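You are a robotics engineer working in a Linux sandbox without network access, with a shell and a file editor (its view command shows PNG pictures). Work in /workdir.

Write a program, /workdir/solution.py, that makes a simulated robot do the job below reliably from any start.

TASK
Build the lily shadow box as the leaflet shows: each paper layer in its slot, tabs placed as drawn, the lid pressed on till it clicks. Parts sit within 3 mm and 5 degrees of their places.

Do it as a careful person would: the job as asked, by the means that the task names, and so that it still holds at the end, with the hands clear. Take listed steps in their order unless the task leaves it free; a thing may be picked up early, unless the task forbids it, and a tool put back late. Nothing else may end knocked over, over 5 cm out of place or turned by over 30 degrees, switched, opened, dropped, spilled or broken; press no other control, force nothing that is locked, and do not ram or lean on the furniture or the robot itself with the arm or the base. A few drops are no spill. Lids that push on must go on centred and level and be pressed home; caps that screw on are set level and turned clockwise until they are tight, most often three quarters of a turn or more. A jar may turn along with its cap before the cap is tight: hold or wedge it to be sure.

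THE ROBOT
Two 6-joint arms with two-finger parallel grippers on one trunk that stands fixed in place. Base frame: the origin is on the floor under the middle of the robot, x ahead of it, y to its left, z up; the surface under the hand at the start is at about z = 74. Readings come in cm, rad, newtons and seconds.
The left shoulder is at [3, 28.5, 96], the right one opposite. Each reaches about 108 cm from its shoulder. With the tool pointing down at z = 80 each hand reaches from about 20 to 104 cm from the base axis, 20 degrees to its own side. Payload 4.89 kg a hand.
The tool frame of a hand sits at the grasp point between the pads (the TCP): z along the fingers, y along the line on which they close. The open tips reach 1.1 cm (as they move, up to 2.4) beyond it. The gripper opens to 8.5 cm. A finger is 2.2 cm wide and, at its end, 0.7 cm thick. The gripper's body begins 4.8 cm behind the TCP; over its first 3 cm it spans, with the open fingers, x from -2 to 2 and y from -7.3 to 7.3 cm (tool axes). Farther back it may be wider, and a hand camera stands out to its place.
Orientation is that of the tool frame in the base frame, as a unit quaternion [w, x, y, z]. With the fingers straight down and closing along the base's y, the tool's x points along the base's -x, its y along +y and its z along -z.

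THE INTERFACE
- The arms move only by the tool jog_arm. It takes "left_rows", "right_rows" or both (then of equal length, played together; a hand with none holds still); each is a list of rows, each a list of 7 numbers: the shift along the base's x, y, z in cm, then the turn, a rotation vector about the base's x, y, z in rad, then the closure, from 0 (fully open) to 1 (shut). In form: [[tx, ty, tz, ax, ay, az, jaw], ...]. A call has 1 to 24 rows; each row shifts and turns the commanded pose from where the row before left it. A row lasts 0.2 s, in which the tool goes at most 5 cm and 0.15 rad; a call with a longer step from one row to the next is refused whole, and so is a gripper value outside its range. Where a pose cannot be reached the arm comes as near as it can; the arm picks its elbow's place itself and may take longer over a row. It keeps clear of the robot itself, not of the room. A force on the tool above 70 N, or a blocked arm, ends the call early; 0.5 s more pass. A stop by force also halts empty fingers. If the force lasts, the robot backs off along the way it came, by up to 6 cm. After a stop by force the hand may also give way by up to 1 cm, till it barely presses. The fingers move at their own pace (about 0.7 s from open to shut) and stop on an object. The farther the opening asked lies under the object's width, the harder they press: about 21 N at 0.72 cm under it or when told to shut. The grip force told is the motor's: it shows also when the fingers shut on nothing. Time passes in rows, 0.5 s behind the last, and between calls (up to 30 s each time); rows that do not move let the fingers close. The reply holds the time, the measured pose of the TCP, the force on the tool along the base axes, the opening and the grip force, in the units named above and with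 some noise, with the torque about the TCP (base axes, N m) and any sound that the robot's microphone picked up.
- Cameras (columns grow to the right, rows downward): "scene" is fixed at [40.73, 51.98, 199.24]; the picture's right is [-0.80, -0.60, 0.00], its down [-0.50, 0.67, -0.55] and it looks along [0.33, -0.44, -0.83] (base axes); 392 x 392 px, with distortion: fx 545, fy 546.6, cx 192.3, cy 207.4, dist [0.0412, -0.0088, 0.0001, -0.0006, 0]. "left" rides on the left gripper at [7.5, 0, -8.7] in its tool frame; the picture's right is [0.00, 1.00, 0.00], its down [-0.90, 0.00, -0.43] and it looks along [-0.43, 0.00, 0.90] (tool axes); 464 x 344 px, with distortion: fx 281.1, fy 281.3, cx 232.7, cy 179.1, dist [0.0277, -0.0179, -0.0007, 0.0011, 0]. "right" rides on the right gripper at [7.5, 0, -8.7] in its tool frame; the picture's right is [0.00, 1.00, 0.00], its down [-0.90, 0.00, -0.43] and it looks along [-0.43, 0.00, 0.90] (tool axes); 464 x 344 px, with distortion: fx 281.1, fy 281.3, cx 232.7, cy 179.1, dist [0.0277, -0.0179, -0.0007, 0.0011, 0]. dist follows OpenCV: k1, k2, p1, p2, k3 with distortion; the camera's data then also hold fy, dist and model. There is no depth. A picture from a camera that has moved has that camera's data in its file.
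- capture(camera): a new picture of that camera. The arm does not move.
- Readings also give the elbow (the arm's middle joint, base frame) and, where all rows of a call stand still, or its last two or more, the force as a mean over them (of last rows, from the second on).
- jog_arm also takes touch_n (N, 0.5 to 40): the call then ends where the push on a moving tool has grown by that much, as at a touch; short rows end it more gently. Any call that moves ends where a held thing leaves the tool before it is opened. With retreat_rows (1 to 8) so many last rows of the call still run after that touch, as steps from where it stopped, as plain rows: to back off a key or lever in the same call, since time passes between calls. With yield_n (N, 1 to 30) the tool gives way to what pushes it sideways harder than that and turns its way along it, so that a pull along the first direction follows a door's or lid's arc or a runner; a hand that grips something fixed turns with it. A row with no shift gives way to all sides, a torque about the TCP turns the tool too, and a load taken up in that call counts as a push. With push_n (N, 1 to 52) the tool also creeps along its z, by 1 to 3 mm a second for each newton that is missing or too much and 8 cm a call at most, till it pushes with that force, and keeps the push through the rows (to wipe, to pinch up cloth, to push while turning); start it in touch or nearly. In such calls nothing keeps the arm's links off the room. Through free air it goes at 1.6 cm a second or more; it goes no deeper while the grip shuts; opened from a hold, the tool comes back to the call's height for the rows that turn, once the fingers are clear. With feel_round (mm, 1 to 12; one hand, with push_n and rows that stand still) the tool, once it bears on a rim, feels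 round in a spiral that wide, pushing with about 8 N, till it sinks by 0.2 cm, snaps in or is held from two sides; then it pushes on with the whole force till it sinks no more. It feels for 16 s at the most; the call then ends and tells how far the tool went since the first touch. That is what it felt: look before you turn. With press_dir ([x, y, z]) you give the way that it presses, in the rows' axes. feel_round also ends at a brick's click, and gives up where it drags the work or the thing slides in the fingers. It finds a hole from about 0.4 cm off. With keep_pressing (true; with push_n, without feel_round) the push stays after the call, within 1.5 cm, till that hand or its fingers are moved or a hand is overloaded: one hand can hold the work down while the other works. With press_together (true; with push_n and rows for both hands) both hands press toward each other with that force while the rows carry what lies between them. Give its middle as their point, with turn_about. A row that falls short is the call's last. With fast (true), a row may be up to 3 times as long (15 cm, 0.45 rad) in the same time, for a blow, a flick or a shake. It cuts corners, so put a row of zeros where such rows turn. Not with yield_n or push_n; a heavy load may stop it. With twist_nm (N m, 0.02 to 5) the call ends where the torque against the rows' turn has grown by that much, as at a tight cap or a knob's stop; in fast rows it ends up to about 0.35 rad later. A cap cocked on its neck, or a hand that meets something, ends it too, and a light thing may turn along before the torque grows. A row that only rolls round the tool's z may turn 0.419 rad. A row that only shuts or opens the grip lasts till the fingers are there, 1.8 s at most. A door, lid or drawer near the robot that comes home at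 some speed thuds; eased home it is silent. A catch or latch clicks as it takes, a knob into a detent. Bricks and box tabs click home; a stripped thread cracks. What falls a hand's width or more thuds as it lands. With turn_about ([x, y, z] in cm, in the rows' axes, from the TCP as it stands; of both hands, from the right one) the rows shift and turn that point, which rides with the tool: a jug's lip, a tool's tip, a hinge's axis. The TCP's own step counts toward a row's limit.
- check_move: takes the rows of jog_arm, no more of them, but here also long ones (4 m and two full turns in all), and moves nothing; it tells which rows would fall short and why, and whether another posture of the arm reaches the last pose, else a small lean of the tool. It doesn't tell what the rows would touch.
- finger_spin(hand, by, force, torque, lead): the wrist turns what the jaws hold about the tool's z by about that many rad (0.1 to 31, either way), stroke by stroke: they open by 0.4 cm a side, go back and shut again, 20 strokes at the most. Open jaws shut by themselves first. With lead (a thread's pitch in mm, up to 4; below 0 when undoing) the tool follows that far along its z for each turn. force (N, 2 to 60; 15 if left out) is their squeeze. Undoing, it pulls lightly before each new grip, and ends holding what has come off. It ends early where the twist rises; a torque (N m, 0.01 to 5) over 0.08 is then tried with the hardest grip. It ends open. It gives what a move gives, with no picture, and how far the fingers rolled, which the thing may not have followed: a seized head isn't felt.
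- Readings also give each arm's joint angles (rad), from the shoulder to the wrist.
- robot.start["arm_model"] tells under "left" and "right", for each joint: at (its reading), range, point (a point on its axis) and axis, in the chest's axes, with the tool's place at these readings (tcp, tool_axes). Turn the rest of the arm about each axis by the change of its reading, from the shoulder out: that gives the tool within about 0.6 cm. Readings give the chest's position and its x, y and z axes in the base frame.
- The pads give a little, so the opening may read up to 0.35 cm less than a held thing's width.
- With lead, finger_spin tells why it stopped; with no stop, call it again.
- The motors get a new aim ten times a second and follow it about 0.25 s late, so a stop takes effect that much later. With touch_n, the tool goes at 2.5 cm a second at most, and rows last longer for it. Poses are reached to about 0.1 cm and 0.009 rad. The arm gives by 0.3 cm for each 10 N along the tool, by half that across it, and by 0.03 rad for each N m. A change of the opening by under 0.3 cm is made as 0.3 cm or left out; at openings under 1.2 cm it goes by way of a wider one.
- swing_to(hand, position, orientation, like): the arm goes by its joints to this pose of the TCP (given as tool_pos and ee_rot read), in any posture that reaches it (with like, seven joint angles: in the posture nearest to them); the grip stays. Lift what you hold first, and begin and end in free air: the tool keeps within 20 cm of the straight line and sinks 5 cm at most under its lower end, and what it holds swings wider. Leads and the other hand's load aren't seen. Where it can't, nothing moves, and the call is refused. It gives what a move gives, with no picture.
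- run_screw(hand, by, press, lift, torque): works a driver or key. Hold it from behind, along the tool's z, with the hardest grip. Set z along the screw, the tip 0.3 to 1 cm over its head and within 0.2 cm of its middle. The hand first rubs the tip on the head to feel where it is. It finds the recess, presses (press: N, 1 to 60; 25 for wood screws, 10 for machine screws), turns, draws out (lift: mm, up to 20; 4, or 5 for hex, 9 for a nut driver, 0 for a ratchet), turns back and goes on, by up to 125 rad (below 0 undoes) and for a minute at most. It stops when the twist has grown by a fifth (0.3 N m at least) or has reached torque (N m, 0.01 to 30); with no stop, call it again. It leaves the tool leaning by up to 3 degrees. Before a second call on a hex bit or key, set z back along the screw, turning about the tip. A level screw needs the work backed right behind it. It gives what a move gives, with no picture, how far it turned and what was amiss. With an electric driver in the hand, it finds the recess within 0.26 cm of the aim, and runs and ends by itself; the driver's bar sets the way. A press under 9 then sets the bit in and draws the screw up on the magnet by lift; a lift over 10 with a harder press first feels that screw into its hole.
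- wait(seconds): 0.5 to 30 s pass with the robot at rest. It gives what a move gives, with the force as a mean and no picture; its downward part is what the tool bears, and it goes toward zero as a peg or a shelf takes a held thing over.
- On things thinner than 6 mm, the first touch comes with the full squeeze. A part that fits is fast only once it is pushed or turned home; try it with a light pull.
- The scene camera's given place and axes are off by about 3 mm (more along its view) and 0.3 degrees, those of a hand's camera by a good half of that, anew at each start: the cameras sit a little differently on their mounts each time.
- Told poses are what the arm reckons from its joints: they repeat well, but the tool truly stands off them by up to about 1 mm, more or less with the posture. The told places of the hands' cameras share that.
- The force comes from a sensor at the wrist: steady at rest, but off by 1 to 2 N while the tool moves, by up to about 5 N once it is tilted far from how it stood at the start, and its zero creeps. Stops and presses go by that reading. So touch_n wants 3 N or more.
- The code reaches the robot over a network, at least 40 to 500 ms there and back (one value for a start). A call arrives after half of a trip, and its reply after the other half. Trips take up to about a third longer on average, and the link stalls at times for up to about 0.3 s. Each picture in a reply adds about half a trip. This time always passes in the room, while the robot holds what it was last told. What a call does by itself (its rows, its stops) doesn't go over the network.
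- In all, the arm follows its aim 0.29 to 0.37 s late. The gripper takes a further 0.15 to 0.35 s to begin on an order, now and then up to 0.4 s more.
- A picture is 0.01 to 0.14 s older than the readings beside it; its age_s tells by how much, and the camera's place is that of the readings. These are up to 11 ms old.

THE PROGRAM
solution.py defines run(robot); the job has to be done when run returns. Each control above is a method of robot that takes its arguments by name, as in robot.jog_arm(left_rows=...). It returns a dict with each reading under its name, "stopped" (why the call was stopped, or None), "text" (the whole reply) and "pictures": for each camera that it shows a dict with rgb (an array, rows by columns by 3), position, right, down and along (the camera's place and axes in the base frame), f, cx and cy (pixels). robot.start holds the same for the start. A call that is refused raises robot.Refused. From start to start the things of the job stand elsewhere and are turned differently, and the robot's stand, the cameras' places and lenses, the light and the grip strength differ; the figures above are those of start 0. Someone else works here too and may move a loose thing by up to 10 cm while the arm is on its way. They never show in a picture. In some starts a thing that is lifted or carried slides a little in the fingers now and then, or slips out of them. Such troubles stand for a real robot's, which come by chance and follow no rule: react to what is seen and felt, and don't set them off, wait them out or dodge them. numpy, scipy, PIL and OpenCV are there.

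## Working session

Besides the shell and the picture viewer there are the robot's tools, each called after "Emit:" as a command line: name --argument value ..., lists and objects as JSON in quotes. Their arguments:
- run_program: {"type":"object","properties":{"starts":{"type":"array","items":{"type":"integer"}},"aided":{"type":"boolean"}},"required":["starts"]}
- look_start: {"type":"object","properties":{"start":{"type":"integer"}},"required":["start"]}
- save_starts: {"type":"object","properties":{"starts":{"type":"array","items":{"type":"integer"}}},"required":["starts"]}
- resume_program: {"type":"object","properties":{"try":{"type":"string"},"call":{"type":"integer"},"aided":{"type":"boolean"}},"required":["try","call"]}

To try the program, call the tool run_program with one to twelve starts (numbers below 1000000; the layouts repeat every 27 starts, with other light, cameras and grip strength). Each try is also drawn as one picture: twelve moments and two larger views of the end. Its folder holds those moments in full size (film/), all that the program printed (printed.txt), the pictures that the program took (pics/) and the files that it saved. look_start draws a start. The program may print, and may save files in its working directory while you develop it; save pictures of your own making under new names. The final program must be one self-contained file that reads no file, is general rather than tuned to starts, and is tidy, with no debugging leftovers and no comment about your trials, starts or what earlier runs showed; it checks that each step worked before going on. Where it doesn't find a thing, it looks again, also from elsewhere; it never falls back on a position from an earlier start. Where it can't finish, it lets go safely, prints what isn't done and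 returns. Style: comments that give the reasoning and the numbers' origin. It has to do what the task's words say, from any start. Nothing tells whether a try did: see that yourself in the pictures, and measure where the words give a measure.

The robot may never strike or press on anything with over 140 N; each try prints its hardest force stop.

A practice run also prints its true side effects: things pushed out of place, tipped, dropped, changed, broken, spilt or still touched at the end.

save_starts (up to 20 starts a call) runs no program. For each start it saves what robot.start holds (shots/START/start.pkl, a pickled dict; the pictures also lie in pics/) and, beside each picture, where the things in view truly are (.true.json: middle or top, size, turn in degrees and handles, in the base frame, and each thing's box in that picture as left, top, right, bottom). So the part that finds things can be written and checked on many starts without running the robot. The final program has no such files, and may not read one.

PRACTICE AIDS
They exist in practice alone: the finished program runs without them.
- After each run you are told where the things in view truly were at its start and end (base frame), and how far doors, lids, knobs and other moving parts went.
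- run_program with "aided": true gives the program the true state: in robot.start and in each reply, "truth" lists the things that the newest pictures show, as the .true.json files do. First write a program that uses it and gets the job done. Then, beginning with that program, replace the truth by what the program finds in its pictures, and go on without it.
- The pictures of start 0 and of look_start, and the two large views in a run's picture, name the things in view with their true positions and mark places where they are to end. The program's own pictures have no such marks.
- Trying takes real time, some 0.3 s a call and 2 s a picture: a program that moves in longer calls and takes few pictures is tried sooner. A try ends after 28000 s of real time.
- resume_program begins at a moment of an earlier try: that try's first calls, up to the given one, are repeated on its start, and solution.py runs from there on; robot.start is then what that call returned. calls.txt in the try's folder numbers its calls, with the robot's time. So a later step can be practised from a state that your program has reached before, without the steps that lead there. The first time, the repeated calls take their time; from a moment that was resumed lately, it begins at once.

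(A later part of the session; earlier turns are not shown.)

```bash
cd /workdir; cat src/40_arm.py src/45_grips.py
```

```text
# ----------------------------------------------------------------------------------------------
# The arms. Link lengths are those of robot.start["arm_model"]; the two arms mirror each other.
# ----------------------------------------------------------------------------------------------
SIDE = {"left": 1.0, "right": -1.0}
ARM_BASE, UPPER_ARM, FOREARM, WRIST_ASIDE, WRIST_LINK, TOOL_LENGTH = (6.0, 42.0, 96.0), 42.5, 39.2, 13.4, 10.0, 24.2
WRIST_RADIUS = 6.5
ROLL_LIMIT = 2.95       # the last joint ends at 3.05
FULL_OPEN = 8.5
CAMERA = frame((7.5, 0, -8.7), Y, (-0.43, 0, 0.90))     # a hand's camera in its tool frame
CLEAR_Z = 96.0          # an empty hand at this height passes 5 cm over the tabs

Posture = namedtuple("Posture", "spare roll joints")


class Trouble(Exception):
    """Something that keeps the job from going on."""


class Lost(Exception):
    """A thing has left the fingers, or it is no longer known how it lies in them."""


def posture(hand, T):
    """For tool poses, elbow up: the reach to spare (cm, below 0 if out of reach), the last joint's
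    angle, and where the three joints of the wrist are."""
    side, z = SIDE[hand], T[..., :3, 2]
    wrist = T[..., :3, 3] - TOOL_LENGTH * z
    wx, wy, wz = np.moveaxis(wrist - np.multiply(ARM_BASE, (1, side, 1)), -1, 0)
    out = np.sqrt(np.maximum(wx ** 2 + wy ** 2 - WRIST_ASIDE ** 2, 1e-6))
    heading = np.arctan2(wy, wx) + side * np.arctan2(WRIST_ASIDE, out)
    c, s = np.cos(heading), np.sin(heading)
    # The wrist's link is square to the tool and lies in the arm's plane.
    pitch = np.arctan2(z[..., 0] * c + z[..., 1] * s, -z[..., 2])
    link = np.stack([np.cos(pitch) * c, np.cos(pitch) * s, np.sin(pitch)], -1)
    span = np.hypot(out - WRIST_LINK * np.cos(pitch), wz - WRIST_LINK * np.sin(pitch))
    roll = -side * np.arctan2((link * T[..., :3, 1]).sum(-1), -(link * T[..., :3, 0]).sum(-1))
    inner = wrist - WRIST_LINK * link
    joints = np.stack([wrist, inner, inner + side * WRIST_ASIDE * np.stack([-s, c, 0 * c], -1)], -2)
    return Posture(UPPER_ARM + FOREARM - span, roll, joints)


def spare_reach(hand, T):
    """The reach to spare at tool poses; -99 where the wrist can't roll that far."""
    spare, roll, _ = posture(hand, np.asarray(T))
    return np.where(np.abs(roll) < ROLL_LIMIT, spare, -99)


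def toward_shoulder(hand, point):
    return unit([*(np.multiply(ARM_BASE, (1, SIDE[hand], 1)) - point)[:2], 0])


def raised(hand, T, height=0):
    """The pose at that height at least, drawn toward the shoulder as far as the reach needs."""
    T = shifted(T, max(height - T[2, 3], 0) * Z)
    inward = toward_shoulder(hand, T[:3, 3])
    for _ in range(80):
        if posture(hand, T).spare < 0.3:
            T = shifted(T, 0.5 * inward)
    return T


def line(hand, start, goal, shift, turn):
    """Poses along a straight line, eased at both ends. The last joint is run from its angle at the
    start to that at the goal, so the wrist never tries to roll through its stop."""
    side, rolls = SIDE[hand], [posture(hand, T).roll for T in (start, goal)]
    bare = [T @ pose(turn=side * roll * Z) for T, roll in zip((start, goal), rolls)]
    way, swing = step(*bare)
    angle = np.linalg.norm(swing) + abs(rolls[1] - rolls[0])
    count = int(1.25 * max(np.linalg.norm(way) / shift, angle / turn)) + 1
    poses = []
    for t in np.linspace(0, 1, count + 1)[1:]:
        t = 0.5 * t + 0.5 * t * t * (3 - 2 * t)
        T = pose(turn=t * swing) @ bare[0] @ pose(turn=-side * (rolls[0] + t * (rolls[1] - rolls[0])) * Z)
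        T[:3, 3] = start[:3, 3] + t * way
        poses.append(T)
    return poses


def backed(T, by):
    """The tool's pose drawn back along its fingers."""
    return T @ pose((0, 0, -by))


def lean(T):
    """Angle between a tool and straight down."""
    return np.arccos(np.clip(-T[..., 2, 2], -1, 1))


def looking(hand, eye, target):
    """Tool pose from which the camera looks at the target, with the fingers above it. The camera is
    at eye, or as much nearer to the shoulder as the reach needs."""
    eyes = eye + np.arange(50)[:, None] * toward_shoulder(hand, eye)
    poses = np.array([frame(eye, Y, target - eye) @ inverse(CAMERA) for eye in eyes])
    return poses[np.argmax(posture(hand, poses).spare > 0.3)]


class Arm:
    def __init__(self, rig, name):
        self.rig, self.name, self.side = rig, name, SIDE[name]
        self.camera, self.closure = Camera(), 0.0
        self.load = self.grip = None        # the part that it carries, and how it holds that

    @property
    def T(self):
        w, x, y, z = self.rig.reply[self.name + "_ee_rot"]
        return pose(self.rig.reply[self.name + "_tool_pos"], Rotation.from_quat([x, y, z, w]).as_rotvec())

    @property
    def width(self):
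        return self.rig.reply[self.name + "_grip_width"]

    @property
    def force(self):
        return np.array(self.rig.reply[self.name + "_contact_force"])

    @property
    def other(self):
        return next(arm for arm in self.rig.arms.values() if arm is not self)

    @property
    def load_pose(self):
        return self.T @ inverse(self.grip.T)

    def look(self, goal=None, height=CLEAR_Z):
        """A picture from where the hand is, or from the goal."""
        if goal is not None:
            self.travel(goal, height)
        picture = self.rig.robot.capture(camera=self.name)["pictures"][self.name]
        return View(picture, self.camera, [(arm.T, arm.width) for arm in self.rig.arms.values()])

    def jog(self, rows, **options):
        """Play rows of shift and turn; returns why they were stopped, or None."""
        rows = [[*map(float, row), self.closure] for row in rows]
        for first in range(0, len(rows), 24):
            stopped = self.rig.call("jog_arm", **{self.name + "_rows": rows[first:first + 24]}, **options)["stopped"]
            if stopped and "left the tool" in stopped and (self.load or self.other.load):
                raise Lost
            if stopped:
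                return stopped
        return None

    def follow(self, poses, **options):
        """Go through the poses, one a row, and come to rest. Returns why the arm was stopped, or None."""
        poses = [self.T, *poses, poses[-1]]
        return self.jog([np.concatenate(step(a, b)) for a, b in zip(poses, poses[1:])], **options)

    def move(self, *goals, shift=4.5, turn=0.14, **options):
        """Go in straight lines through the goals, by at most `shift` cm and `turn` rad a row."""
        poses = [self.T]
        for goal in goals:
            poses += line(self.name, poses[-1], goal, shift, turn)
        return self.follow(poses[1:], **options)

    def travel(self, goal, height=CLEAR_Z, **options):
        """Up to the height, across, and down to the goal. Returns why the arm was stopped, or None."""
        over = [raised(self.name, T, height) for T in (self.T, goal) if T[2, 3] < height - 0.2]
        return self.move(*over, goal, **options)

    def park(self):
        """Out of the other arm's way and the cameras' view. A load stays over the table."""
        goal = frame((72 if self.load else 52, 42 * self.side, 110), -X, -Z)
        if gap(self.T, goal)[0] > 1:
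            self.travel(goal, 107 if self.load else CLEAR_Z)

    def set_opening(self, width):
        closure = float(np.clip(1 - width / FULL_OPEN, 0, 1))
        if closure != self.closure:
            self.closure = closure
            self.jog(np.zeros((1, 6)))
            self.jog(np.zeros((2, 6)))

    def grasp(self, part, grip):
        """Feel the way to the grip and shut on the part; if that fails, back off again."""
        back, opening, goal = self.T, FULL_OPEN * (1 - self.closure), part.T @ grip.T
        for _ in range(2):      # the force sensor's noise can pass for a touch
            if gap(self.T, goal)[0] > 0.15:
                self.move(backed(goal, -0.1), shift=1, touch_n=6)
        if gap(self.T, goal)[0] < 0.4:
            self.set_opening(0)
            if abs(self.width - grip.thickness) < 0.15 + 0.05 * grip.thickness:
                return True
            self.set_opening(opening)
        self.move(back, shift=2)
        return False

    @property
    def dropped(self):
        return self.load is not None and self.width < 0.4 * self.grip.thickness

    def release(self, play=1.6, back=5):
        """Open by so much, and draw the fingers off what they held."""
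        self.load = self.grip = None
        self.set_opening(self.width + play)
        self.move(raised(self.name, backed(self.T, back)), shift=2)


class Rig:
    """The robot with its latest readings."""

    def __init__(self, robot):
        self.robot, self.reply = robot, robot.start
        self.arms = {name: Arm(self, name) for name in SIDE}

    def call(self, control, **arguments):
        self.reply = getattr(self.robot, control)(**arguments)
        return self.reply


# ----------------------------------------------------------------------------------------------
# Ways to hold things. A grip is the tool's pose in the frame of the thing, the thickness between
# the pads, its drawback as a cost, and whether the part can be built in with it.
# ----------------------------------------------------------------------------------------------
Grip = namedtuple("Grip", "T thickness drawback working", defaults=[False])
Pick = namedtuple("Pick", "cost hand grip")
PAD_HALF = 1.1
PLAY = 1.8              # the fingers come to a grip this much wider than its thickness
STEEPEST = 1.35         # a tool that leans more brings the wrist down to the table
AWKWARD = 9             # a pick that costs more needs a steep lean or several hand-overs
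RIM_RISE = BOX_HEIGHT - BOX_FLOOR       # a layer this far above home has its foot level with the rim


def edge_grips(point, along, inward, depth, thickness, drawback, tilts=(0,), working=False):
    """Grips over an edge. The tool comes in along `inward`, leaning to both sides along the edge by
    the tilts, till a corner of its pads is `depth` past the point. The camera is on either side."""
    grips = []
    for tilt, sign in itertools.product(sorted({*tilts, *np.negative(tilts)}), (1, -1)):
        z = inward * np.cos(tilt) + along * np.sin(tilt)
        tip = point + (depth - PAD_HALF * abs(np.sin(tilt))) * inward
        T = frame(tip - tip_reach(thickness) * z, sign * along, z)
        grips.append(Grip(T, thickness, drawback + 3 * abs(tilt), working))
    return grips


def tab_grips(name, depth=1.3, drawback=0, tilts=(0,)):
    """By the tab's faces, the tips 0.5 cm over the frame, 0.3 cm aside to clear the tab that went in
    before. First comes the one with the camera on the tab's side, which sees down the layer's edge."""
    along = np.sign(TABS[name]) * X
    grips = edge_grips((TABS[name] - 0.3) * X, along, -Y, depth, LAYER_THICK, drawback, tilts, working=True)
    return [grip._replace(drawback=grip.drawback + (grip.T[:3, 0] @ along < 0)) for grip in grips]


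def layer_grips(name):
    """By the tab; else by the faces round the rim or, as it lies flat, across the tab or a bar of the
    frame, with the tips past the layer or on the table."""
    grips = tab_grips(name, tilts=(0, 0.25)) + tab_grips(name, 0.8, 2)
    middle, half = (LAYER_HEIGHT + TAB_HEIGHT) / 2 * Y, (LAYER_HALF, (LAYER_HEIGHT - TAB_HEIGHT) / 2)
    bars = [(np.array([TABS[name], -0.4, 0]), Y, 2 * TAB_HALF)]
    for a, b, n in sides(half, 0):
        for spot in np.linspace(a, b, 9)[1:-1] - middle:
            grips += edge_grips(spot, unit(b - a), -n, 1.6, LAYER_THICK, 2, (0, 0.3, 0.6, 0.9))
            bars.append((spot - n * BAR / 2, unit(b - a), BAR))
    for (spot, along, width), face in itertools.product(bars, (Z, -Z)):
        for depth, drawback, tilts in ((0.9, 2.5, (0, 0.3, 0.6)), (0.37, 3, (0, 0.25))):
            grips += edge_grips(spot + face * LAYER_THICK / 2, along, -face, depth, width, drawback, tilts)
    return grips


def lid_grips():
    """By the handle from above; else by the handle in other ways, by a wall, or across the body."""
    top, (length, width) = HANDLE_TOP * Z, HANDLE_HALF
    grips = edge_grips(top, X, -Z, 1.9, 2 * width, 0, working=True) + edge_grips(top, X, -Z, 1.9, 2 * width, 2, (0.4, 0.8))
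    for side in (Y, -Y):
        grips += edge_grips(top - 0.7 * Z + width * side, Z, -side, 1.6, 2 * length, 3, (0, 0.4))
    for a, b, n in sides(LID_HALF, 0):
        for spot in np.linspace(a, b, 7)[2:-2]:
            grips += edge_grips(spot - n * LID_WALL / 2, unit(b - a), Z, 1.7, LID_WALL, 2, (0, 0.45, 0.9))
            grips += edge_grips(spot + LID_HEIGHT / 2 * Z, unit(b - a), -n, 1.7, LID_HEIGHT, 3, (0, 0.45))
    return grips


def box_grips():
    """On a long wall, across its band. Off the middle the box hangs askew, and a leaning tool, which
    adds reach, is nearer to other things."""
    thick = BAND_HALF[1] - BOX_INNER[1]
    return [grip._replace(drawback=abs(x) + 3 * grip.drawback) for x in (0, 3, -3) for sign in (1, -1)
            for grip in edge_grips(np.array([x, sign * (BOX_INNER[1] + thick / 2), np.mean(BAND_Z)]),
                                   X, -Z, 2.0, thick, 0, (0, 0.3, 0.6))]


def rack_grips():
    """On the ends of the rails, from the side so that the hand clears the layers."""
    return [grip._replace(drawback=abs(place - 1.5)) for place in range(4) for x in (6, -6)
            for grip in edge_grips(np.array([x, in_rack(place)[1, 3], RAIL_TOP]), X, -Z, 1.15, 2 * RAIL_HALF[1], 0, [0.9])
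            if grip.T[0, 2] * x < 0 < grip.T[2, 0]]


class Part(Body):
    """A layer or the lid, with its poses in the finished box and the grips that its shape leaves room for."""

    def __init__(self, name, shape, T, homes, grips):
        super().__init__(shape, T, ON_TABLE)
        self.name, self.homes = name, homes
        self.grips = [grip for grip in grips if distance(reaching(grip), grip.T, shape.points) > 0]

    def __str__(self):
        return self.name + " layer" * (self.name in TABS)


def reaching(grip):
    """The space that a gripper sweeps as it comes to a grip and shuts, in its tool frame there."""
    solids = gripper_solids(grip.thickness + PLAY)
    solids[0, 0, 1], solids[1, 1, 1] = grip.thickness / 2 + 0.1, -grip.thickness / 2 - 0.1
    solids[:, 0, 2] -= 6
    return solids


def distances(solids, T, points):
    """How far the points are from cuboids given in the frame T: below 0 inside, 3 cm at the most."""
    low, high = np.moveaxis(np.asarray(solids, np.float32), 1, 0)
    points, out = apply(inverse(T), points).astype(np.float32), np.full(len(points), 3.0)
    near = ((points > low.min(axis=0) - 3) & (points < high.max(axis=0) + 3)).all(axis=1)
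    beyond = [np.maximum(low[:, k, None] - points[near, k], points[near, k] - high[:, k, None]) for k in range(3)]
    out[near] = np.max(beyond, axis=0).min(axis=0, initial=3)
    return out


def distance(solids, T, points):
    return distances(solids, T, points).min(initial=3)


def clearance(solids, T, points, floor=TABLE_Z):
    """Least distance from cuboids given in the frame T to the points and to the table's level."""
    lowest = (np.asarray(solids) * T[2, :3]).min(axis=1).sum(axis=1).min() + T[2, 3]
    return min(distance(solids, T, points), lowest - floor)


def arm_clearance(hand, solids, T, points, floor=TABLE_Z):
    """The same for a gripper with its wrist."""
    joints = posture(hand, T).joints
    wrist = min(np.linalg.norm(points - joints[:, None], axis=2).min(), joints[:, 2].min() - TABLE_Z)
    return min(clearance(solids, T, points, floor), wrist - WRIST_RADIUS)


@functools.cache
def gripper_skin(width):
    return skin(gripper_solids(width), 1.0)


def can_follow(first, second):
    """Whether a second hand can take its grip on a part while the first has one. Both must come
    from above, so they can't face each other."""
    return (first.T[:3, 2] @ second.T[:3, 2] > np.cos(2.1) and gap(first.T, second.T)[0] > 5
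            and distance(reaching(second), second.T, apply(first.T, gripper_skin(first.thickness + PLAY))) > 1.5)


def detour(part, hand, grip, works):
    """The cost of the hand-overs, none, one or more, that lead from a grip to one that works."""
    if works(hand, grip):
        return 0
    other = next(name for name in SIDE if name != hand)
    return 3 if any(works(other, g) and can_follow(grip, g) for g in part.grips) else 7


def plan_pick(part, hands, works, points, failed=()):
    """The cheapest way to pick up a part as it lies, keeping off the points and, if it can be, away
    from the tool poses that failed. works(hand, grip) tells whether no hand-over has to follow."""
    options, best = [], Pick(np.inf, None, None)
    poses = part.T @ np.array([grip.T for grip in part.grips])
    floor = min(TABLE_Z, part.points[:, 2].min())       # it may dip over the table's edge
    for hand in hands:
        spares = np.min([spare_reach(hand, T) for T in (poses, backed(poses, 6), shifted(poses, 3 * Z))], axis=0)
        for grip, T, spare in zip(part.grips, poses, spares):
            if spare > 0.5 and lean(T) < STEEPEST:
                again = sum(gap(T, old)[0] < 2.5 and gap(T, old)[1] < 0.4 for old in failed)
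                cost = grip.drawback + 2 * lean(T) + 10 * max(lean(T) - 1, 0) + 0.4 * max(6 - spare, 0) + 5 * again
                options.append(Pick(cost - 0.02 * SIDE[hand] * T[1, 3], hand, grip))
    for cost, hand, grip in sorted(options, key=lambda option: option.cost):
        T, solids = part.T @ grip.T, reaching(grip)
        if cost < best.cost and clearance(solids, T, points, floor) > -0.25:
            # The tips may just touch what the part lies on; all the rest needs room, also on its way down.
            solids[:2, 1, 2] -= 0.6
            room = min(arm_clearance(hand, solids, U, points, floor)
                       for U in [T, *(raised(hand, shifted(backed(T, 6), rise * Z)) for rise in (2, 5, 9, 14))])
            cost += 5 * max(1.2 - room, 0) + detour(part, hand, grip, works)
            if room > 0.1 and cost < best.cost:
                best = Pick(cost, hand, grip)
    return best


def plan_rake(part, hands, points, table):
    """Ways to draw a lying part along by shut finger tips that are set just inside its rim, 0.35 cm
    under its upper face: [(hand, tool pose, shift)], first those to free places near the robot."""
    low, high = part.shape.solids[0]
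    centre, options = apply(part.T, (low + high) / 2), []
    solids = gripper_solids(0)
    solids[:2, 1, 2] -= 1
    for side in outline((0.34, 0.34), 0.5):
        spot = apply(part.T, (low + high) / 2 + (high - low) * (*side, np.copysign(0.5, part.T[2, 2]))) - 0.35 * Z
        way = 8 * unit((spot - centre) * (1, 1, 0))
        rub = sum((distances(part.shape.pieces, shifted(part.T, t * way + 0.1 * Z), points) < 0).sum() for t in (0.3, 0.6, 1))
        for hand, tilt, sign in itertools.product(hands, (0, 0.35, 0.7), (1, -1)):
            away = -toward_shoulder(hand, spot)
            z = away * np.sin(tilt) - Z * np.cos(tilt)
            T = frame(spot + 0.7 * np.sin(tilt) * Z - tip_reach(0) * z, sign * np.cross(Z, away), z)
            poses = [shifted(T, by) for by in (4 * Z, 0 * Z, way / 2, way)]
            if (spare_reach(hand, poses).min() > 1 and over_table(centre + 1.8 * way, table)
                    and min(arm_clearance(hand, solids, U, points) for U in poses) > 0.3):
                options.append((way[0] + 0.1 * rub + tilt - 0.02 * SIDE[hand] * spot[1], (hand, T, way)))
                break
    return [rake for _, rake in sorted(options, key=lambda option: option[0])]


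def plan_lift(hand, part, grip, points):
    """The first move with a part that was just gripped: out of a slot, from under something or, by a
    swing about its lowest edge, out of another layer's window. It rubs little on the points, and the
    rise after it hooks none."""
    start, solids = part.T @ grip.T, gripper_solids(grip.thickness)
    top = start[2, 3] + max(points[:, 2].max() - part.points[:, 2].min(), 6)
    points = points[np.linalg.norm(points[:, :2] - part.middle[:2], axis=1) < 18]
    foot = part.points[part.points[:, 2] < part.points[:, 2].min() + 0.3].mean(axis=0)
    axis = unit(np.cross(part.middle - foot, Z) + 1e-6 * X)
    ways = [Z, *part.T[:3, :3].T, *-part.T[:3, :3].T, -start[:3, 2]]
    ways += [unit([np.cos(a), np.sin(a), rise]) for a in np.arange(8) * np.pi / 4 for rise in (0.25, 1)]

    def gaps(T):
        return np.minimum(distances(part.shape.pieces, T @ inverse(grip.T), points), distances(solids, T, points))

    def rub(a, b, stride, margin):
        return stride * sum((np.maximum(margin - gaps(T), 0) ** 2).sum() for T in line(hand, a, b, stride, stride / 8))

    def moved(move):
        return pose(foot + move[:3], move[3:]) @ shifted(start, -foot)

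    def better(best, move):
        cost = 0.1 * np.linalg.norm(move[:3] - 2.5 * Z) + np.linalg.norm(move[3:])
        if cost < best[0] and move[2] > 0.2 and spare_reach(hand, moved(move)) > 0.3:
            cost += rub(moved(move), raised(hand, moved(move), top), 0.6, 0.7)
            if cost < best[0]:
                cost += 30 * rub(start, moved(move), 0.35, touching)
                return min(best, (cost, move), key=lambda option: option[0])
        return best

    # The fits are off by a few millimetres, so what seems to touch the part already may seem to pass through it.
    touching = np.where(np.minimum(gaps(start), distances(part.shape.solids, part.T, points)) < 0.3, -1, 0.05)
    best, rng = (np.inf, np.append(2.5 * Z, 0 * Z)), np.random.default_rng(0)
    for swing, length, way in itertools.product((0, 0.25, 0.5), (2.5, 5, 1, 8), [way for way in ways if way[2] > 0.2]):
        best = better(best, np.append(length * way, swing * axis))
    for stride in np.geomspace(1, 0.3, 200):
        if best[0] > 2:
            best = better(best, best[1] + stride * rng.normal(0, (1, 1, 1, 0.1, 0.1, 0.1)))
    log('  lift cost %.1f'%best[0],best[1])
    return moved(best[1])


def plan_hand_over(giver, works, points, table):
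    """Where to hold out the giver's load, and the other hand's grip on it. The two tools form a V
    over the back of the work place, with each wrist on its own side."""
    part, held, taker = giver.load, giver.grip, giver.other
    turns = np.tile(np.eye(4), (3000, 1, 1))
    turns[:, :3, :3] = Rotation.from_quat(np.random.default_rng(0).normal(size=(len(turns), 4))).as_matrix()
    places = np.concatenate([shifted(turns @ pose(-part.shape.middle), (x, 0, 101)) for x in table[0] + np.array([13, 20])])

    def cost(arm, poses):
        spare, roll, joints = posture(arm.name, poses)
        able = (spare > 2) & (np.abs(roll) < 2.7) & (lean(poses) < 1.15) & (arm.side * joints[:, 0, 1] > 12)
        return np.where(able, 2 * lean(poses) ** 2 + 0.3 * np.maximum(6 - spare, 0) - 0.1 * poses[:, 0, 3], np.inf)

    costs = cost(giver, places @ held.T)
    places, costs = places[np.isfinite(costs)], costs[np.isfinite(costs)]
    grips = [g for g in part.grips if g.drawback < 4 and g.thickness != BAR and can_follow(held, g)]
    options = []
    for grip in grips:
        total = costs + np.maximum(*(cost(taker, backed(places @ grip.T, by)) for by in (0, 12)))
        total += grip.drawback + 2 * detour(part, taker.name, grip, works)
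        options += [(total[k], places[k], grip) for k in np.argsort(total)[:5] if np.isfinite(total[k])]
    for _, T, grip in sorted(options, key=lambda option: option[0]):
        if all(arm_clearance(arm.name, reaching(g), T @ g.T, points) > 2 for arm, g in ((giver, held), (taker, grip))):
            return T, grip
    raise Lost
```

```bash
cd /workdir; cat src/50_plan.py; sed -n 1,330p src/60_job.py
```

```text
# ----------------------------------------------------------------------------------------------
# Room on the table. A place is (x, y, yaw).
# ----------------------------------------------------------------------------------------------
def on_table(places):
    x, y, yaw = np.moveaxis(np.asarray(places, float), -1, 0)
    c, s, o = np.cos(yaw), np.sin(yaw), np.zeros_like(yaw)
    return np.moveaxis(np.array([[c, -s, o, x], [s, c, o, y], [o, o, o + 1, o + TABLE_Z], [o, o, o, o + 1]]),
                       (0, 1), (-2, -1))


def place_of(T):
    return np.array([T[0, 3], T[1, 3], yaw_of(T)])


def extent(half, yaw):
    """Half the length and width of a rectangle that is turned by yaw."""
    c, s = np.abs(np.cos(yaw)), np.abs(np.sin(yaw))
    return half[0] * c + half[1] * s, half[0] * s + half[1] * c


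def apart(places, half, other, other_half):
    """Gap between rectangles, along the axis that parts them best; below 0 where they overlap."""
    dx, dy, turn = np.moveaxis(places - other, -1, 0)
    gaps = []
    for yaw, own, far in ((places[..., 2], half, other_half), (other[2], other_half, half)):
        offsets = dx * np.cos(yaw) + dy * np.sin(yaw), dy * np.cos(yaw) - dx * np.sin(yaw)
        gaps += [np.abs(d) - a - b for d, a, b in zip(offsets, own, extent(far, turn))]
    return np.max(gaps, axis=0)


def room(places, half, obstacles, table):
    """Least gap of a footprint to the obstacles ([(place, half)]) and to the table's front and side edges."""
    (front, right, left), (hx, hy) = table, extent(half, places[..., 2])
    edges = [places[..., 0] - hx - front, places[..., 1] - hy - right, left - places[..., 1] - hy]
    return np.min(edges + [apart(places, half, *obstacle) for obstacle in obstacles], axis=0)


def leg(a, b, count):
    """Places from a (left out) to b."""
    return a[..., None, :] + (b - a)[..., None, :] * np.linspace(0, 1, count + 1)[1:, None]


def fine_path(*places):
    """Places through the given ones, no more than 0.8 cm and 0.05 rad apart."""
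    legs = [leg(a, b, int(max(np.hypot(*(b - a)[:2]) / 0.8, abs(b - a)[2] / 0.05)) + 1)
            for a, b in zip(places, places[1:])]
    return np.concatenate([[places[0]], *legs])


def out_of_rack(name, T, slant):
    """The tool's way with the layer at T out of the rack, in the rack's frame. The reach shrinks with
    height, so past the rail the way may slant to the front, by half the gap between the layers at most."""
    grip = T @ tab_grips(name)[0].T
    return [grip, shifted(grip, (0, 0, 2.2)), shifted(grip, (0, -slant * RACK_PITCH / 2, LAYER_HEIGHT + 1.5))]


def plan_slide(hands, grips, path, points):
    """The hand and grip that can follow the path farthest, and for how many of its places."""
    options = []
    for hand, grip in itertools.product(hands, grips):
        poses = on_table(path) @ grip.T
        spare, roll, _ = posture(hand, poses)
        able = (spare > 0.7) & (np.abs(np.unwrap(roll)) < ROLL_LIMIT)
        count = np.append(able, False).argmin()
        if count > 1 and spare_reach(hand, backed(poses[0], 6)) > 0 and grip.T[2, 0] > -0.01:   # camera on top
            options.append((-count, grip.drawback - min(spare[:count].min(), 4), hand, grip))
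    for count, _, hand, grip in sorted(options, key=lambda option: option[:2]):
        poses, solids = on_table(path[:-count]) @ grip.T, reaching(grip)[2:]
        if min(arm_clearance(hand, solids, T, points) for T in [*poses[::4], poses[-1]]) > 0.6:
            return hand, grip, -count
    raise Trouble("no hand can get hold of the box or a rack")


def plan_drag(start, reach, obstacles, table):
    """The shortest straight way for a rack to a place where reach(places) is ample."""
    goals = start + all_of(np.arange(-20, 0.1, 1), np.arange(-10, 10.1, 1), (-0.2, 0, 0.2))
    gaps = room(leg(start, goals, 8), RACK_HALF, obstacles, table)
    able = (reach(goals) > 2) & (gaps.min(axis=1) > min(1, room(start, RACK_HALF, obstacles, table) - 0.1))
    cost = np.linalg.norm((goals - start) * (1, 1, 30), axis=1) + 2 * np.maximum(2.5 - gaps, 0).mean(axis=1)
    if not able.any():
        raise Trouble("there is no room to pull the rack within reach")
    return fine_path(start, goals[able][cost[able].argmin()])


def plan_box(start, reach, obstacles, table):
    """A way for the box, if there is one, to a place where reach(places) is ample. That is as far from
    the table's edge as may be, and square to the robot: there the layers' tight fit across the box
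    rests on joints that stand still while they go in."""
    skews = np.radians([-30, -15, 0, 15, 30])
    goals = all_of(table[0] + np.arange(7, 26), np.arange(-26, 27, 2), [*(skews - np.pi / 2), *(skews + np.pi / 2)])
    goals[:, 2] = start[2] + wrap(goals[:, 2] - start[2])
    spare, gaps = reach(goals), room(goals, BAND_HALF, obstacles, table)
    worth = (np.minimum(spare, 3) + np.minimum(gaps, 4) + 0.2 * goals[:, 0] - 5 * np.abs(np.cos(goals[:, 2]))
             - np.linalg.norm((goals - start) * (0.05, 0.05, 0.5), axis=1))
    worth[(spare < 2) | (gaps < 1.5)] = -np.inf
    # The leaflet stands behind, so the box never swings farther back than it stood.
    back = max(start[0] + extent(BAND_HALF, start[2])[0] + 0.2, WORK_DEPTH)
    least = min(0.8, room(start, BAND_HALF, obstacles, table) - 0.1)
    for goal in goals[np.argsort(-worth)[:min(np.isfinite(worth).sum(), 40)]]:
        vias = all_of(np.linspace(start[0], goal[0], 5), (start[1] + goal[1]) / 2 + np.arange(-14, 15, 2),
                          np.linspace(start[2], goal[2], 5))
        paths = np.concatenate([leg(start, vias, 12), leg(vias, goal, 12)], axis=1)
        gaps = room(paths, BAND_HALF, obstacles, table)
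        able = (gaps > least).all(axis=1) & (paths[..., 0] + extent(BAND_HALF, paths[..., 2])[0] < back).all(axis=1)
        length = sum(np.linalg.norm((vias - end) * (1, 1, 8), axis=1) for end in (start, goal))
        cost = 0.1 * length + (np.maximum(3 - gaps, 0) ** 2).mean(axis=1)
        if able.any():
            return fine_path(start, vias[able][cost[able].argmin()], goal)
    return None


def plan_set_down(hand, grip, start, half, standing, zones, table):
    """A free place for a part that the hand holds, away from the zones and the table's edges, and
    if it can be with nothing standing in the way there."""
    goals = all_of(table[0] + np.arange(6, 29, 2), np.arange(-54, 55, 2), np.radians(np.arange(0, 360, 30)))
    goals[:, 2] = start[2] + wrap(goals[:, 2] - start[2])
    gaps = room(goals, half, standing + zones, table)
    spare = spare_reach(hand, on_table(goals) @ shifted(grip, 3 * Z))
    blocked = room(leg(start, goals, 10), half, standing, (0, -99, 99)).min(axis=1) < 1.5
    cost = np.linalg.norm((goals - start) * (1, 1, 3), axis=1) + 20 * blocked
    cost += 10 * np.maximum(5 - gaps, 0) + 5 * np.maximum(4 - spare, 0) + 1e3 * ((gaps < 1.5) | (spare < 0.5))
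    return goals[cost.argmin()]


# ----------------------------------------------------------------------------------------------
# The job.
# ----------------------------------------------------------------------------------------------
SEATS = [pose(BAND_Z[1] * Z, turn * Z) for turn in (0, np.pi)]      # the lid on the box, either way round


class Rack(Body):
    def __init__(self, T):
        super().__init__(rack_shape(range(4)), T, ON_TABLE)
        self.hand = "left" if T[1, 3] > 0 else "right"
        self.layers = {}                # name: the layer's pose in the rack's frame
        self.pulled = np.zeros(3)       # how far the robot has moved it

    def contents(self):
        return [Body(LAYERS[name], self.T @ T, IN_RACK) for name, T in self.layers.items()]

    def reach(self, places, names, slant=1):
        """The reach to spare in lifting these layers out, with the rack at the places."""
        ways = np.array([T for name in names for T in out_of_rack(name, self.layers[name], slant)])
        return spare_reach(self.hand, on_table(places)[..., None, :, :] @ ways).min(axis=-1)


class Job:
    def __init__(self, robot):
        self.rig = Rig(robot)
        self.arms = self.rig.arms
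        self.box = self.lid = self.table = None
        self.layer = None               # the one that is out of its rack and not yet home
        self.racks, self.built, self.closed = [], [], False

    # ---- what stands where -------------------------------------------------------------------

    def free_arms(self):
        return {name: arm for name, arm in self.arms.items() if not arm.load}

    def bodies(self, but=None):
        """All that is on the table, without one thing and what it holds."""
        held = [arm.load for arm in self.arms.values()]
        bodies = [part for part in (self.lid, self.layer) if part and part is not but and part not in held]
        if but is not self.box:
            bodies += [self.box, *self.layers_in_box()]
        return bodies + [body for rack in self.racks if rack is not but for body in (rack, *rack.contents())]

    def points(self, but=None):
        return np.concatenate([body.points for body in self.bodies(but)])

    def layers_in_box(self):
        return [Body(LAYERS[name], self.box.T @ in_box(name)) for name in self.built]

    def footprints(self, *things):
        return [(place_of(thing.T), RACK_HALF if thing in self.racks else BAND_HALF) for thing in things]

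    def overview(self, higher=0):
        """Pictures of the whole table, two by each free hand."""
        views = []
        for arm in self.free_arms().values():
            arm.other.park()
            arm.set_opening(FULL_OPEN)
            for eye, target in (((58, 30, 120), (79, 28, TABLE_Z)), ((62, 8, 118), (86, 6, TABLE_Z))):
                eye = np.add(eye, (higher, -higher, higher))
                views.append(arm.look(looking(arm.name, eye * (1, arm.side, 1), np.multiply(target, (1, arm.side, 1)))))
            arm.park()
        return views

    def look_round(self, point):
        """Four close pictures of a point, by the nearer free hand."""
        arm = max(self.free_arms().values(), key=lambda arm: arm.side * point[1])
        arm.other.park()
        eyes = point + [(-17, 0, 24), (-2, 17 * arm.side, 25), (9, 0, 28), (-2, -17 * arm.side, 25)]
        return [arm.look(looking(arm.name, eye, point), max(CLEAR_Z, point[2] + 16)) for eye in eyes]

    def survey(self):
        """Find everything, from further viewpoints if need be."""
        for arm in self.arms.values():
            arm.camera.mount = Guess(np.eye(4), MOUNT)
        views = []
        for higher in (0, 6, -5):
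            views += self.overview(higher)
            if self.find_all(views):
                self.table = table_edges(views)
                log('table',self.table)
                for arm in self.arms.values():
                    arm.camera.mount = Guess(arm.camera.mount.T)
                return
        raise Trouble("the box, the lid and two racks with eight layers are not all to be seen")

    def find_all(self, views):
        area = pose((80, 0, TABLE_Z)), (22, 54), np.radians(np.arange(-180, 0, 5))
        self.box = Body(box_shape(), search(box_shape(), views, *area)[0][1], ON_TABLE)
        self.lid = Part("lid", lid_shape(), search(lid_shape(), views, *area)[0][1], SEATS, lid_grips())
        self.racks = [Rack(T) for _, T in search(rack_shape(range(4)), views, *area, count=2, apart=14)]
        # Share the colours out among the places in the racks. The layers of a rack all face one way.
        slots = list(itertools.product(self.racks, range(4)))
        scores = np.array([[[search(LAYERS[name], views, rack.T @ in_rack(place) @ facing, (0.5, 0.5), [0])[0][0]
                             for facing in FACINGS] for name in TABS] for rack, place in slots])
        colours = linear_sum_assignment(-scores.max(axis=2))[1]
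        scores = scores[range(8), colours].reshape(2, 4, 2)
        for (rack, place), colour in zip(slots, colours):
            facing = FACINGS[scores[self.racks.index(rack)].sum(axis=0).argmax()]
            rack.layers[list(TABS)[colour]] = in_rack(place) @ facing
        layers = [layer for rack in self.racks for layer in rack.contents()]
        fit(views, [self.box, self.lid, *self.racks], layers)
        self.face_window(views)
        return scores.max(axis=2).min() > 0.05 and all(b.support > FOUND for b in (self.box, self.lid, *self.racks))

    def face_window(self, views):
        """The box looks alike from both ends, but for the window."""
        vote = window_in_front(views, self.box, self.bodies(but=self.box))
        log('window vote',vote)
        if vote < 0:
            self.box.place(self.box.T @ pose(turn=np.pi * Z), ON_TABLE)

    def find_again(self, thing, views):
        """Fit a thing where it last stood, else look for it as far off as someone may have put it."""
        last = on_table(place_of(thing.T))
        if thing in self.racks:
            thing.shape = rack_shape([round(T[1, 3] / RACK_PITCH + 1.5) for T in thing.layers.values()])

        def guesses():
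            yield last
            for _, T in search(thing.shape, views, last, (13, 13), np.radians(np.arange(-80, 81, 5)), count=3):
                yield T

        for T in guesses():
            thing.place(T, ON_TABLE)
            held = thing.contents() if thing in self.racks else self.layers_in_box() if thing is self.box else []
            fit(views, [thing], held + self.bodies(but=thing))
            log('  find',self.nm(thing),place_of(thing.T),'moved %.2f'%gap(last,thing.T)[0],'sup %.2f seen %.0f'%(thing.support,thing.seen),self.err(thing))
            if thing.support > FOUND and thing.seen > 100:
                return True
        thing.place(last, ON_TABLE)
        return False

    def locate(self, thing, arm):
        """Look at box or rack from where the hand is, else from above, else from all round.
        Returns whether it stands within 1 cm of where it was thought to."""
        last = thing.T
        if self.find_again(thing, [arm.look()]):
            return gap(last, thing.T)[0] < 1 and gap(last, thing.T)[1] < 0.1
        above = looking(arm.name, last[:3, 3] + (-16, 4 * arm.side, 42), last[:3, 3])
        if not (self.find_again(thing, [arm.look(above)]) or self.find_again(thing, self.overview())):
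            raise Trouble("the box or a rack is no longer to be seen")
        return False

    def find_in_slot(self, layer, views):
        """Whether the layer stands in one of the free slots, either way round; if so, it is placed there."""
        scenery = [self.box, *self.layers_in_box()]
        poses = [self.box.T @ in_box(name) @ facing for name in TABS if name not in self.built for facing in FACINGS]
        scores = [tab_shows(layer.name, T, views, scenery) for T in poses]
        best = Body(layer.shape, poses[np.argmax(scores)], (0.1, 0.1, 0.1, 0, 0, 0))
        fit(views, [best], scenery, reaches=(2, 1.5))
        log('  in slot?',layer.name,np.argmax(scores),'%.2f sup %.2f'%(max(scores),best.support),self.off(layer,best.T))
        found = max(scores) > TAB_SHOWS and best.support > FOUND
        if found:
            layer.place(best.prior)
        return found

    def fit_fallen(self, part, views, middle, half):
        """Fit a part that may lie anyhow. Returns whether it was found."""
        if part is self.layer and self.find_in_slot(part, views):
            return True
        scenery = self.bodies(but=part)
        solid = np.concatenate([body.points for body in scenery])
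        options = []
        whites = [body for body in (self.box, self.lid) if body is not part]
        guesses = [part.T, *(self.box.T @ T for T in part.homes)]
        for score, T in search_space(part.shape, views, middle, half, scenery, whites, self.table, guesses):
            body = Body(part.shape, T, ANYHOW, T @ pose(part.shape.middle))
            fit(views, [body], scenery)
            # Nothing lies in the table, in another thing or in the box beside the slots, or hangs in the air.
            near = distances(part.shape.pieces, body.T, solid)
            sunk = TABLE_Z - body.points[over_table(body.points, self.table), 2].min(initial=np.inf)
            overlap = (near < -0.12).sum()
            possible = (overlap < 60 and -0.5 < near.min(initial=-sunk) < 0.7 and over_table(body.middle, self.table)
                        and distance([cuboid(BOX_INNER, (0, BOX_HEIGHT))], self.box.T, [body.middle]) > 0)
            log('     cand %.2f sup %.2f seen %.0f overlap %d'%(score,body.support,body.seen,overlap),possible,self.off(part,body.T))
            options.append(((score + body.support) * (possible and body.seen > 60 and score > 0.02), body, sunk))
        worth, body, sunk = max(options, key=lambda option: option[0])
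        log('  fallen',part.name,'%.2f sup %.2f'%(worth,body.support),body.middle,self.off(part,body.T))
        if worth > 0 and body.support > FOUND:
            part.place(shifted(body.T, max(sunk, 0) * Z))
        return worth > 0 and body.support > FOUND

    def find_fallen(self, part):
        """Look for a part near where it last was, then all over the table; first from afar, then closely."""
        area = part.middle[:2], (26, 26)
        part.place(shifted(part.T, (TABLE_Z + RACK_FLOOR - part.points[:, 2].min()) * Z))
        views = []
        for higher in (0, 6, -5):
            views += self.overview(higher)
            for thing in (self.box, *self.racks):
                self.find_again(thing, views)
            self.fit_fallen(part, views, *area)
            looked_at = part.middle
            views += self.look_round(looked_at)
            if self.fit_fallen(part, views, *area) and (np.linalg.norm(part.middle - looked_at) < 8 or higher):
                return
            area = (self.table[0] + 24, 0), (28, 64)
        raise Trouble(f"the {part} is nowhere to be seen")

    def confirm(self, part, views):
        """Whether a part is where it is thought to be; its pose is refined by the views."""
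        part.place(part.T, NEARLY, part.T @ pose(part.shape.middle))
        fit(views, [part], self.bodies(but=part), reaches=(5, 4, 3, 2, 1.5, 1.5))
        log('  confirm',part.name,'%.2f %.0f'%(part.support,part.seen),part.change,self.off(part,part.T))
        return part.support > FOUND - 0.1

    def sight(self, arm, *others):
        """Fit the arm's load, and other things, in the pictures of both hands, and take the grip as it
        now is. The load may have swung between the pads, so several angles are tried.
        Returns whether the load was made out."""
        views, part, fits = [arm.look(), arm.other.look()], arm.load, []
        if arm.dropped:
            raise Lost
        places = [on_table(place_of(thing.T)) for thing in others]
        scenery = [body for body in self.bodies() if body not in others]
        for swing in (0, 0.12, -0.12, 0.25, -0.25, 0.4, -0.4):
            part.place(arm.T @ pose(turn=swing * Y) @ inverse(arm.grip.T), IN_HAND if arm.grip.working else ANYHOW, arm.T)
            for thing, T in zip(others, places):
                thing.place(T, ON_TABLE)
            fit(views, [part, *others], scenery)
            fits.append((part.support, part.T))
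            log('  sight',part.name,swing,'%.2f'%part.support,['%.2f'%t.support for t in others],part.change,self.off(part,part.T))
            if part.support > 0.75:
                break
        support, T = max(fits, key=lambda option: option[0])
        found = support > FOUND
        if found and support < 0.75 and part is self.layer:
            found = sideways_support(part.shape, T, views, [*scenery, *others]) < support + 0.12
            log('  not sideways',found)
        if found:
            arm.grip = arm.grip._replace(T=inverse(T) @ arm.T)
        part.place(arm.load_pose)
        return found

    def sight_over_box(self, arm):
        if not self.sight(arm, self.box):
            raise Lost

    # ---- carrying layers and the lid, and getting them back when they have fallen ------------

    def go(self, arm, goal, margin=1.5):
        """Up, across and down to the goal, at the least height at which hand and load clear all else."""
        if arm.dropped:
            raise Lost
        other, solids = arm.other, gripper_solids(arm.width)
        points = [self.points(), apply(other.T, gripper_skin(round(other.width)))]
        points = np.concatenate(points + ([apply(other.load_pose, other.load.shape.points)] if other.load else []))

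        def clear(T):
            return (arm_clearance(arm.name, solids, T, points) > margin
                    and (not arm.load or clearance(arm.load.shape.solids, T @ inverse(arm.grip.T), points) > margin))

        for height in np.arange(min(arm.T[2, 3], goal[2, 3]) if arm.load else CLEAR_Z, 116, 0.7):
            over = [raised(arm.name, T, height) for T in (arm.T, goal)]
            if all(map(clear, line(arm.name, *over, 1.5, 0.1))):
                break
        else:
            log('  go: no clear height'); over = [raised(arm.name, T, 108) for T in (arm.T, goal)]
        arm.move(*over, goal, shift=3)

    def rake(self, part, works, cost):
        """Draw a part to where it can be picked up at clearly less than this cost or, if no grip
        reaches it at all, at least nearer. Returns whether that was tried."""
        hands, points, lying = self.free_arms(), self.points(but=part), part.T

        def helps(rake):
            part.place(shifted(lying, rake[2]))
            return plan_pick(part, hands, works, points).cost < cost - 6

        rakes = plan_rake(part, hands, points, self.table)[:4]
        choice = next(filter(helps, rakes), rakes[0] if rakes and np.isinf(cost) else None)
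        part.place(lying)
        log('  rakes',len(rakes),'cost %.1f'%cost,choice and (choice[0],choice[1][:3,3],choice[2],'lean %.2f'%lean(choice[1])))
        if choice:
            arm, T, way = self.arms[choice[0]], *choice[1:]
            arm.other.park()
            arm.set_opening(0)
            self.go(arm, shifted(T, 4 * Z))
            arm.move(T, shift=0.5, touch_n=15)
            arm.move(shifted(T, way), shift=1, touch_n=25)
            log('  raked',arm.T[:3,3],arm.force)
            arm.move(raised(arm.name, arm.T, CLEAR_Z))
        return bool(choice)

    def try_grip(self, arm, part, grip):
        """Returns whether the arm has got hold of the part and has eased it free."""
        arm.other.park()
        arm.set_opening(grip.thickness + PLAY)
        self.go(arm, backed(part.T @ grip.T, 6))
        if self.confirm(part, [arm.look()]) and arm.grasp(part, grip):
            arm.load, arm.grip = part, grip
            free = plan_lift(arm.name, part, grip, self.points())
            log('  lift',*step(arm.T,free),arm.width)
            arm.move(free, shift=0.8, turn=0.08, touch_n=12)
            if gap(arm.T, free)[0] < 0.5:
                return True
            arm.release()
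        log('  PICK FAILED',arm.width)
        arm.move(raised(arm.name, arm.T, CLEAR_Z + 6))
        return False

    def pick_up(self, part, works):
        """Returns the arm that holds the part, taken as it lay."""
        failed, rakes = [], 0
        for _ in range(9):
            cost, hand, grip = plan_pick(part, self.free_arms(), works, self.points(but=part), failed)
            if cost > AWKWARD and rakes < 3 and self.rake(part, works, cost):
                rakes += 1
            elif hand:
                log('  pick',part.name,hand,'thick',grip.thickness,'drawback %.1f cost %.1f'%(grip.drawback,cost),grip.T[:3,3],'lean %.2f'%lean(part.T@grip.T))
                failed.append(part.T @ grip.T)
                if self.try_grip(self.arms[hand], part, grip):
                    return self.arms[hand]
            self.find_fallen(part)
        raise Trouble(f"the {part} can't be picked up")

    def hand_over(self, giver, works):
        part, taker = giver.load, giver.other
        if taker.load:
            raise Lost
        T, grip = plan_hand_over(giver, works, self.points(), self.table)
        log('  hand over',apply(T,part.shape.middle),'lean %.2f %.2f'%(lean(T@giver.grip.T),lean(T@grip.T)),'to',grip.thickness,'%.1f'%grip.drawback,grip.working)
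        taker.park()
        self.go(giver, T @ giver.grip.T)
        taker.set_opening(grip.thickness + PLAY + 0.6)
        self.go(taker, backed(T @ grip.T, 12))
        self.sight(giver)       # both cameras may see it edge-on; then the grip as planned has to do
        taker.move(backed(part.T @ grip.T, 4), shift=2, touch_n=10)
        if not taker.grasp(part, grip):
```

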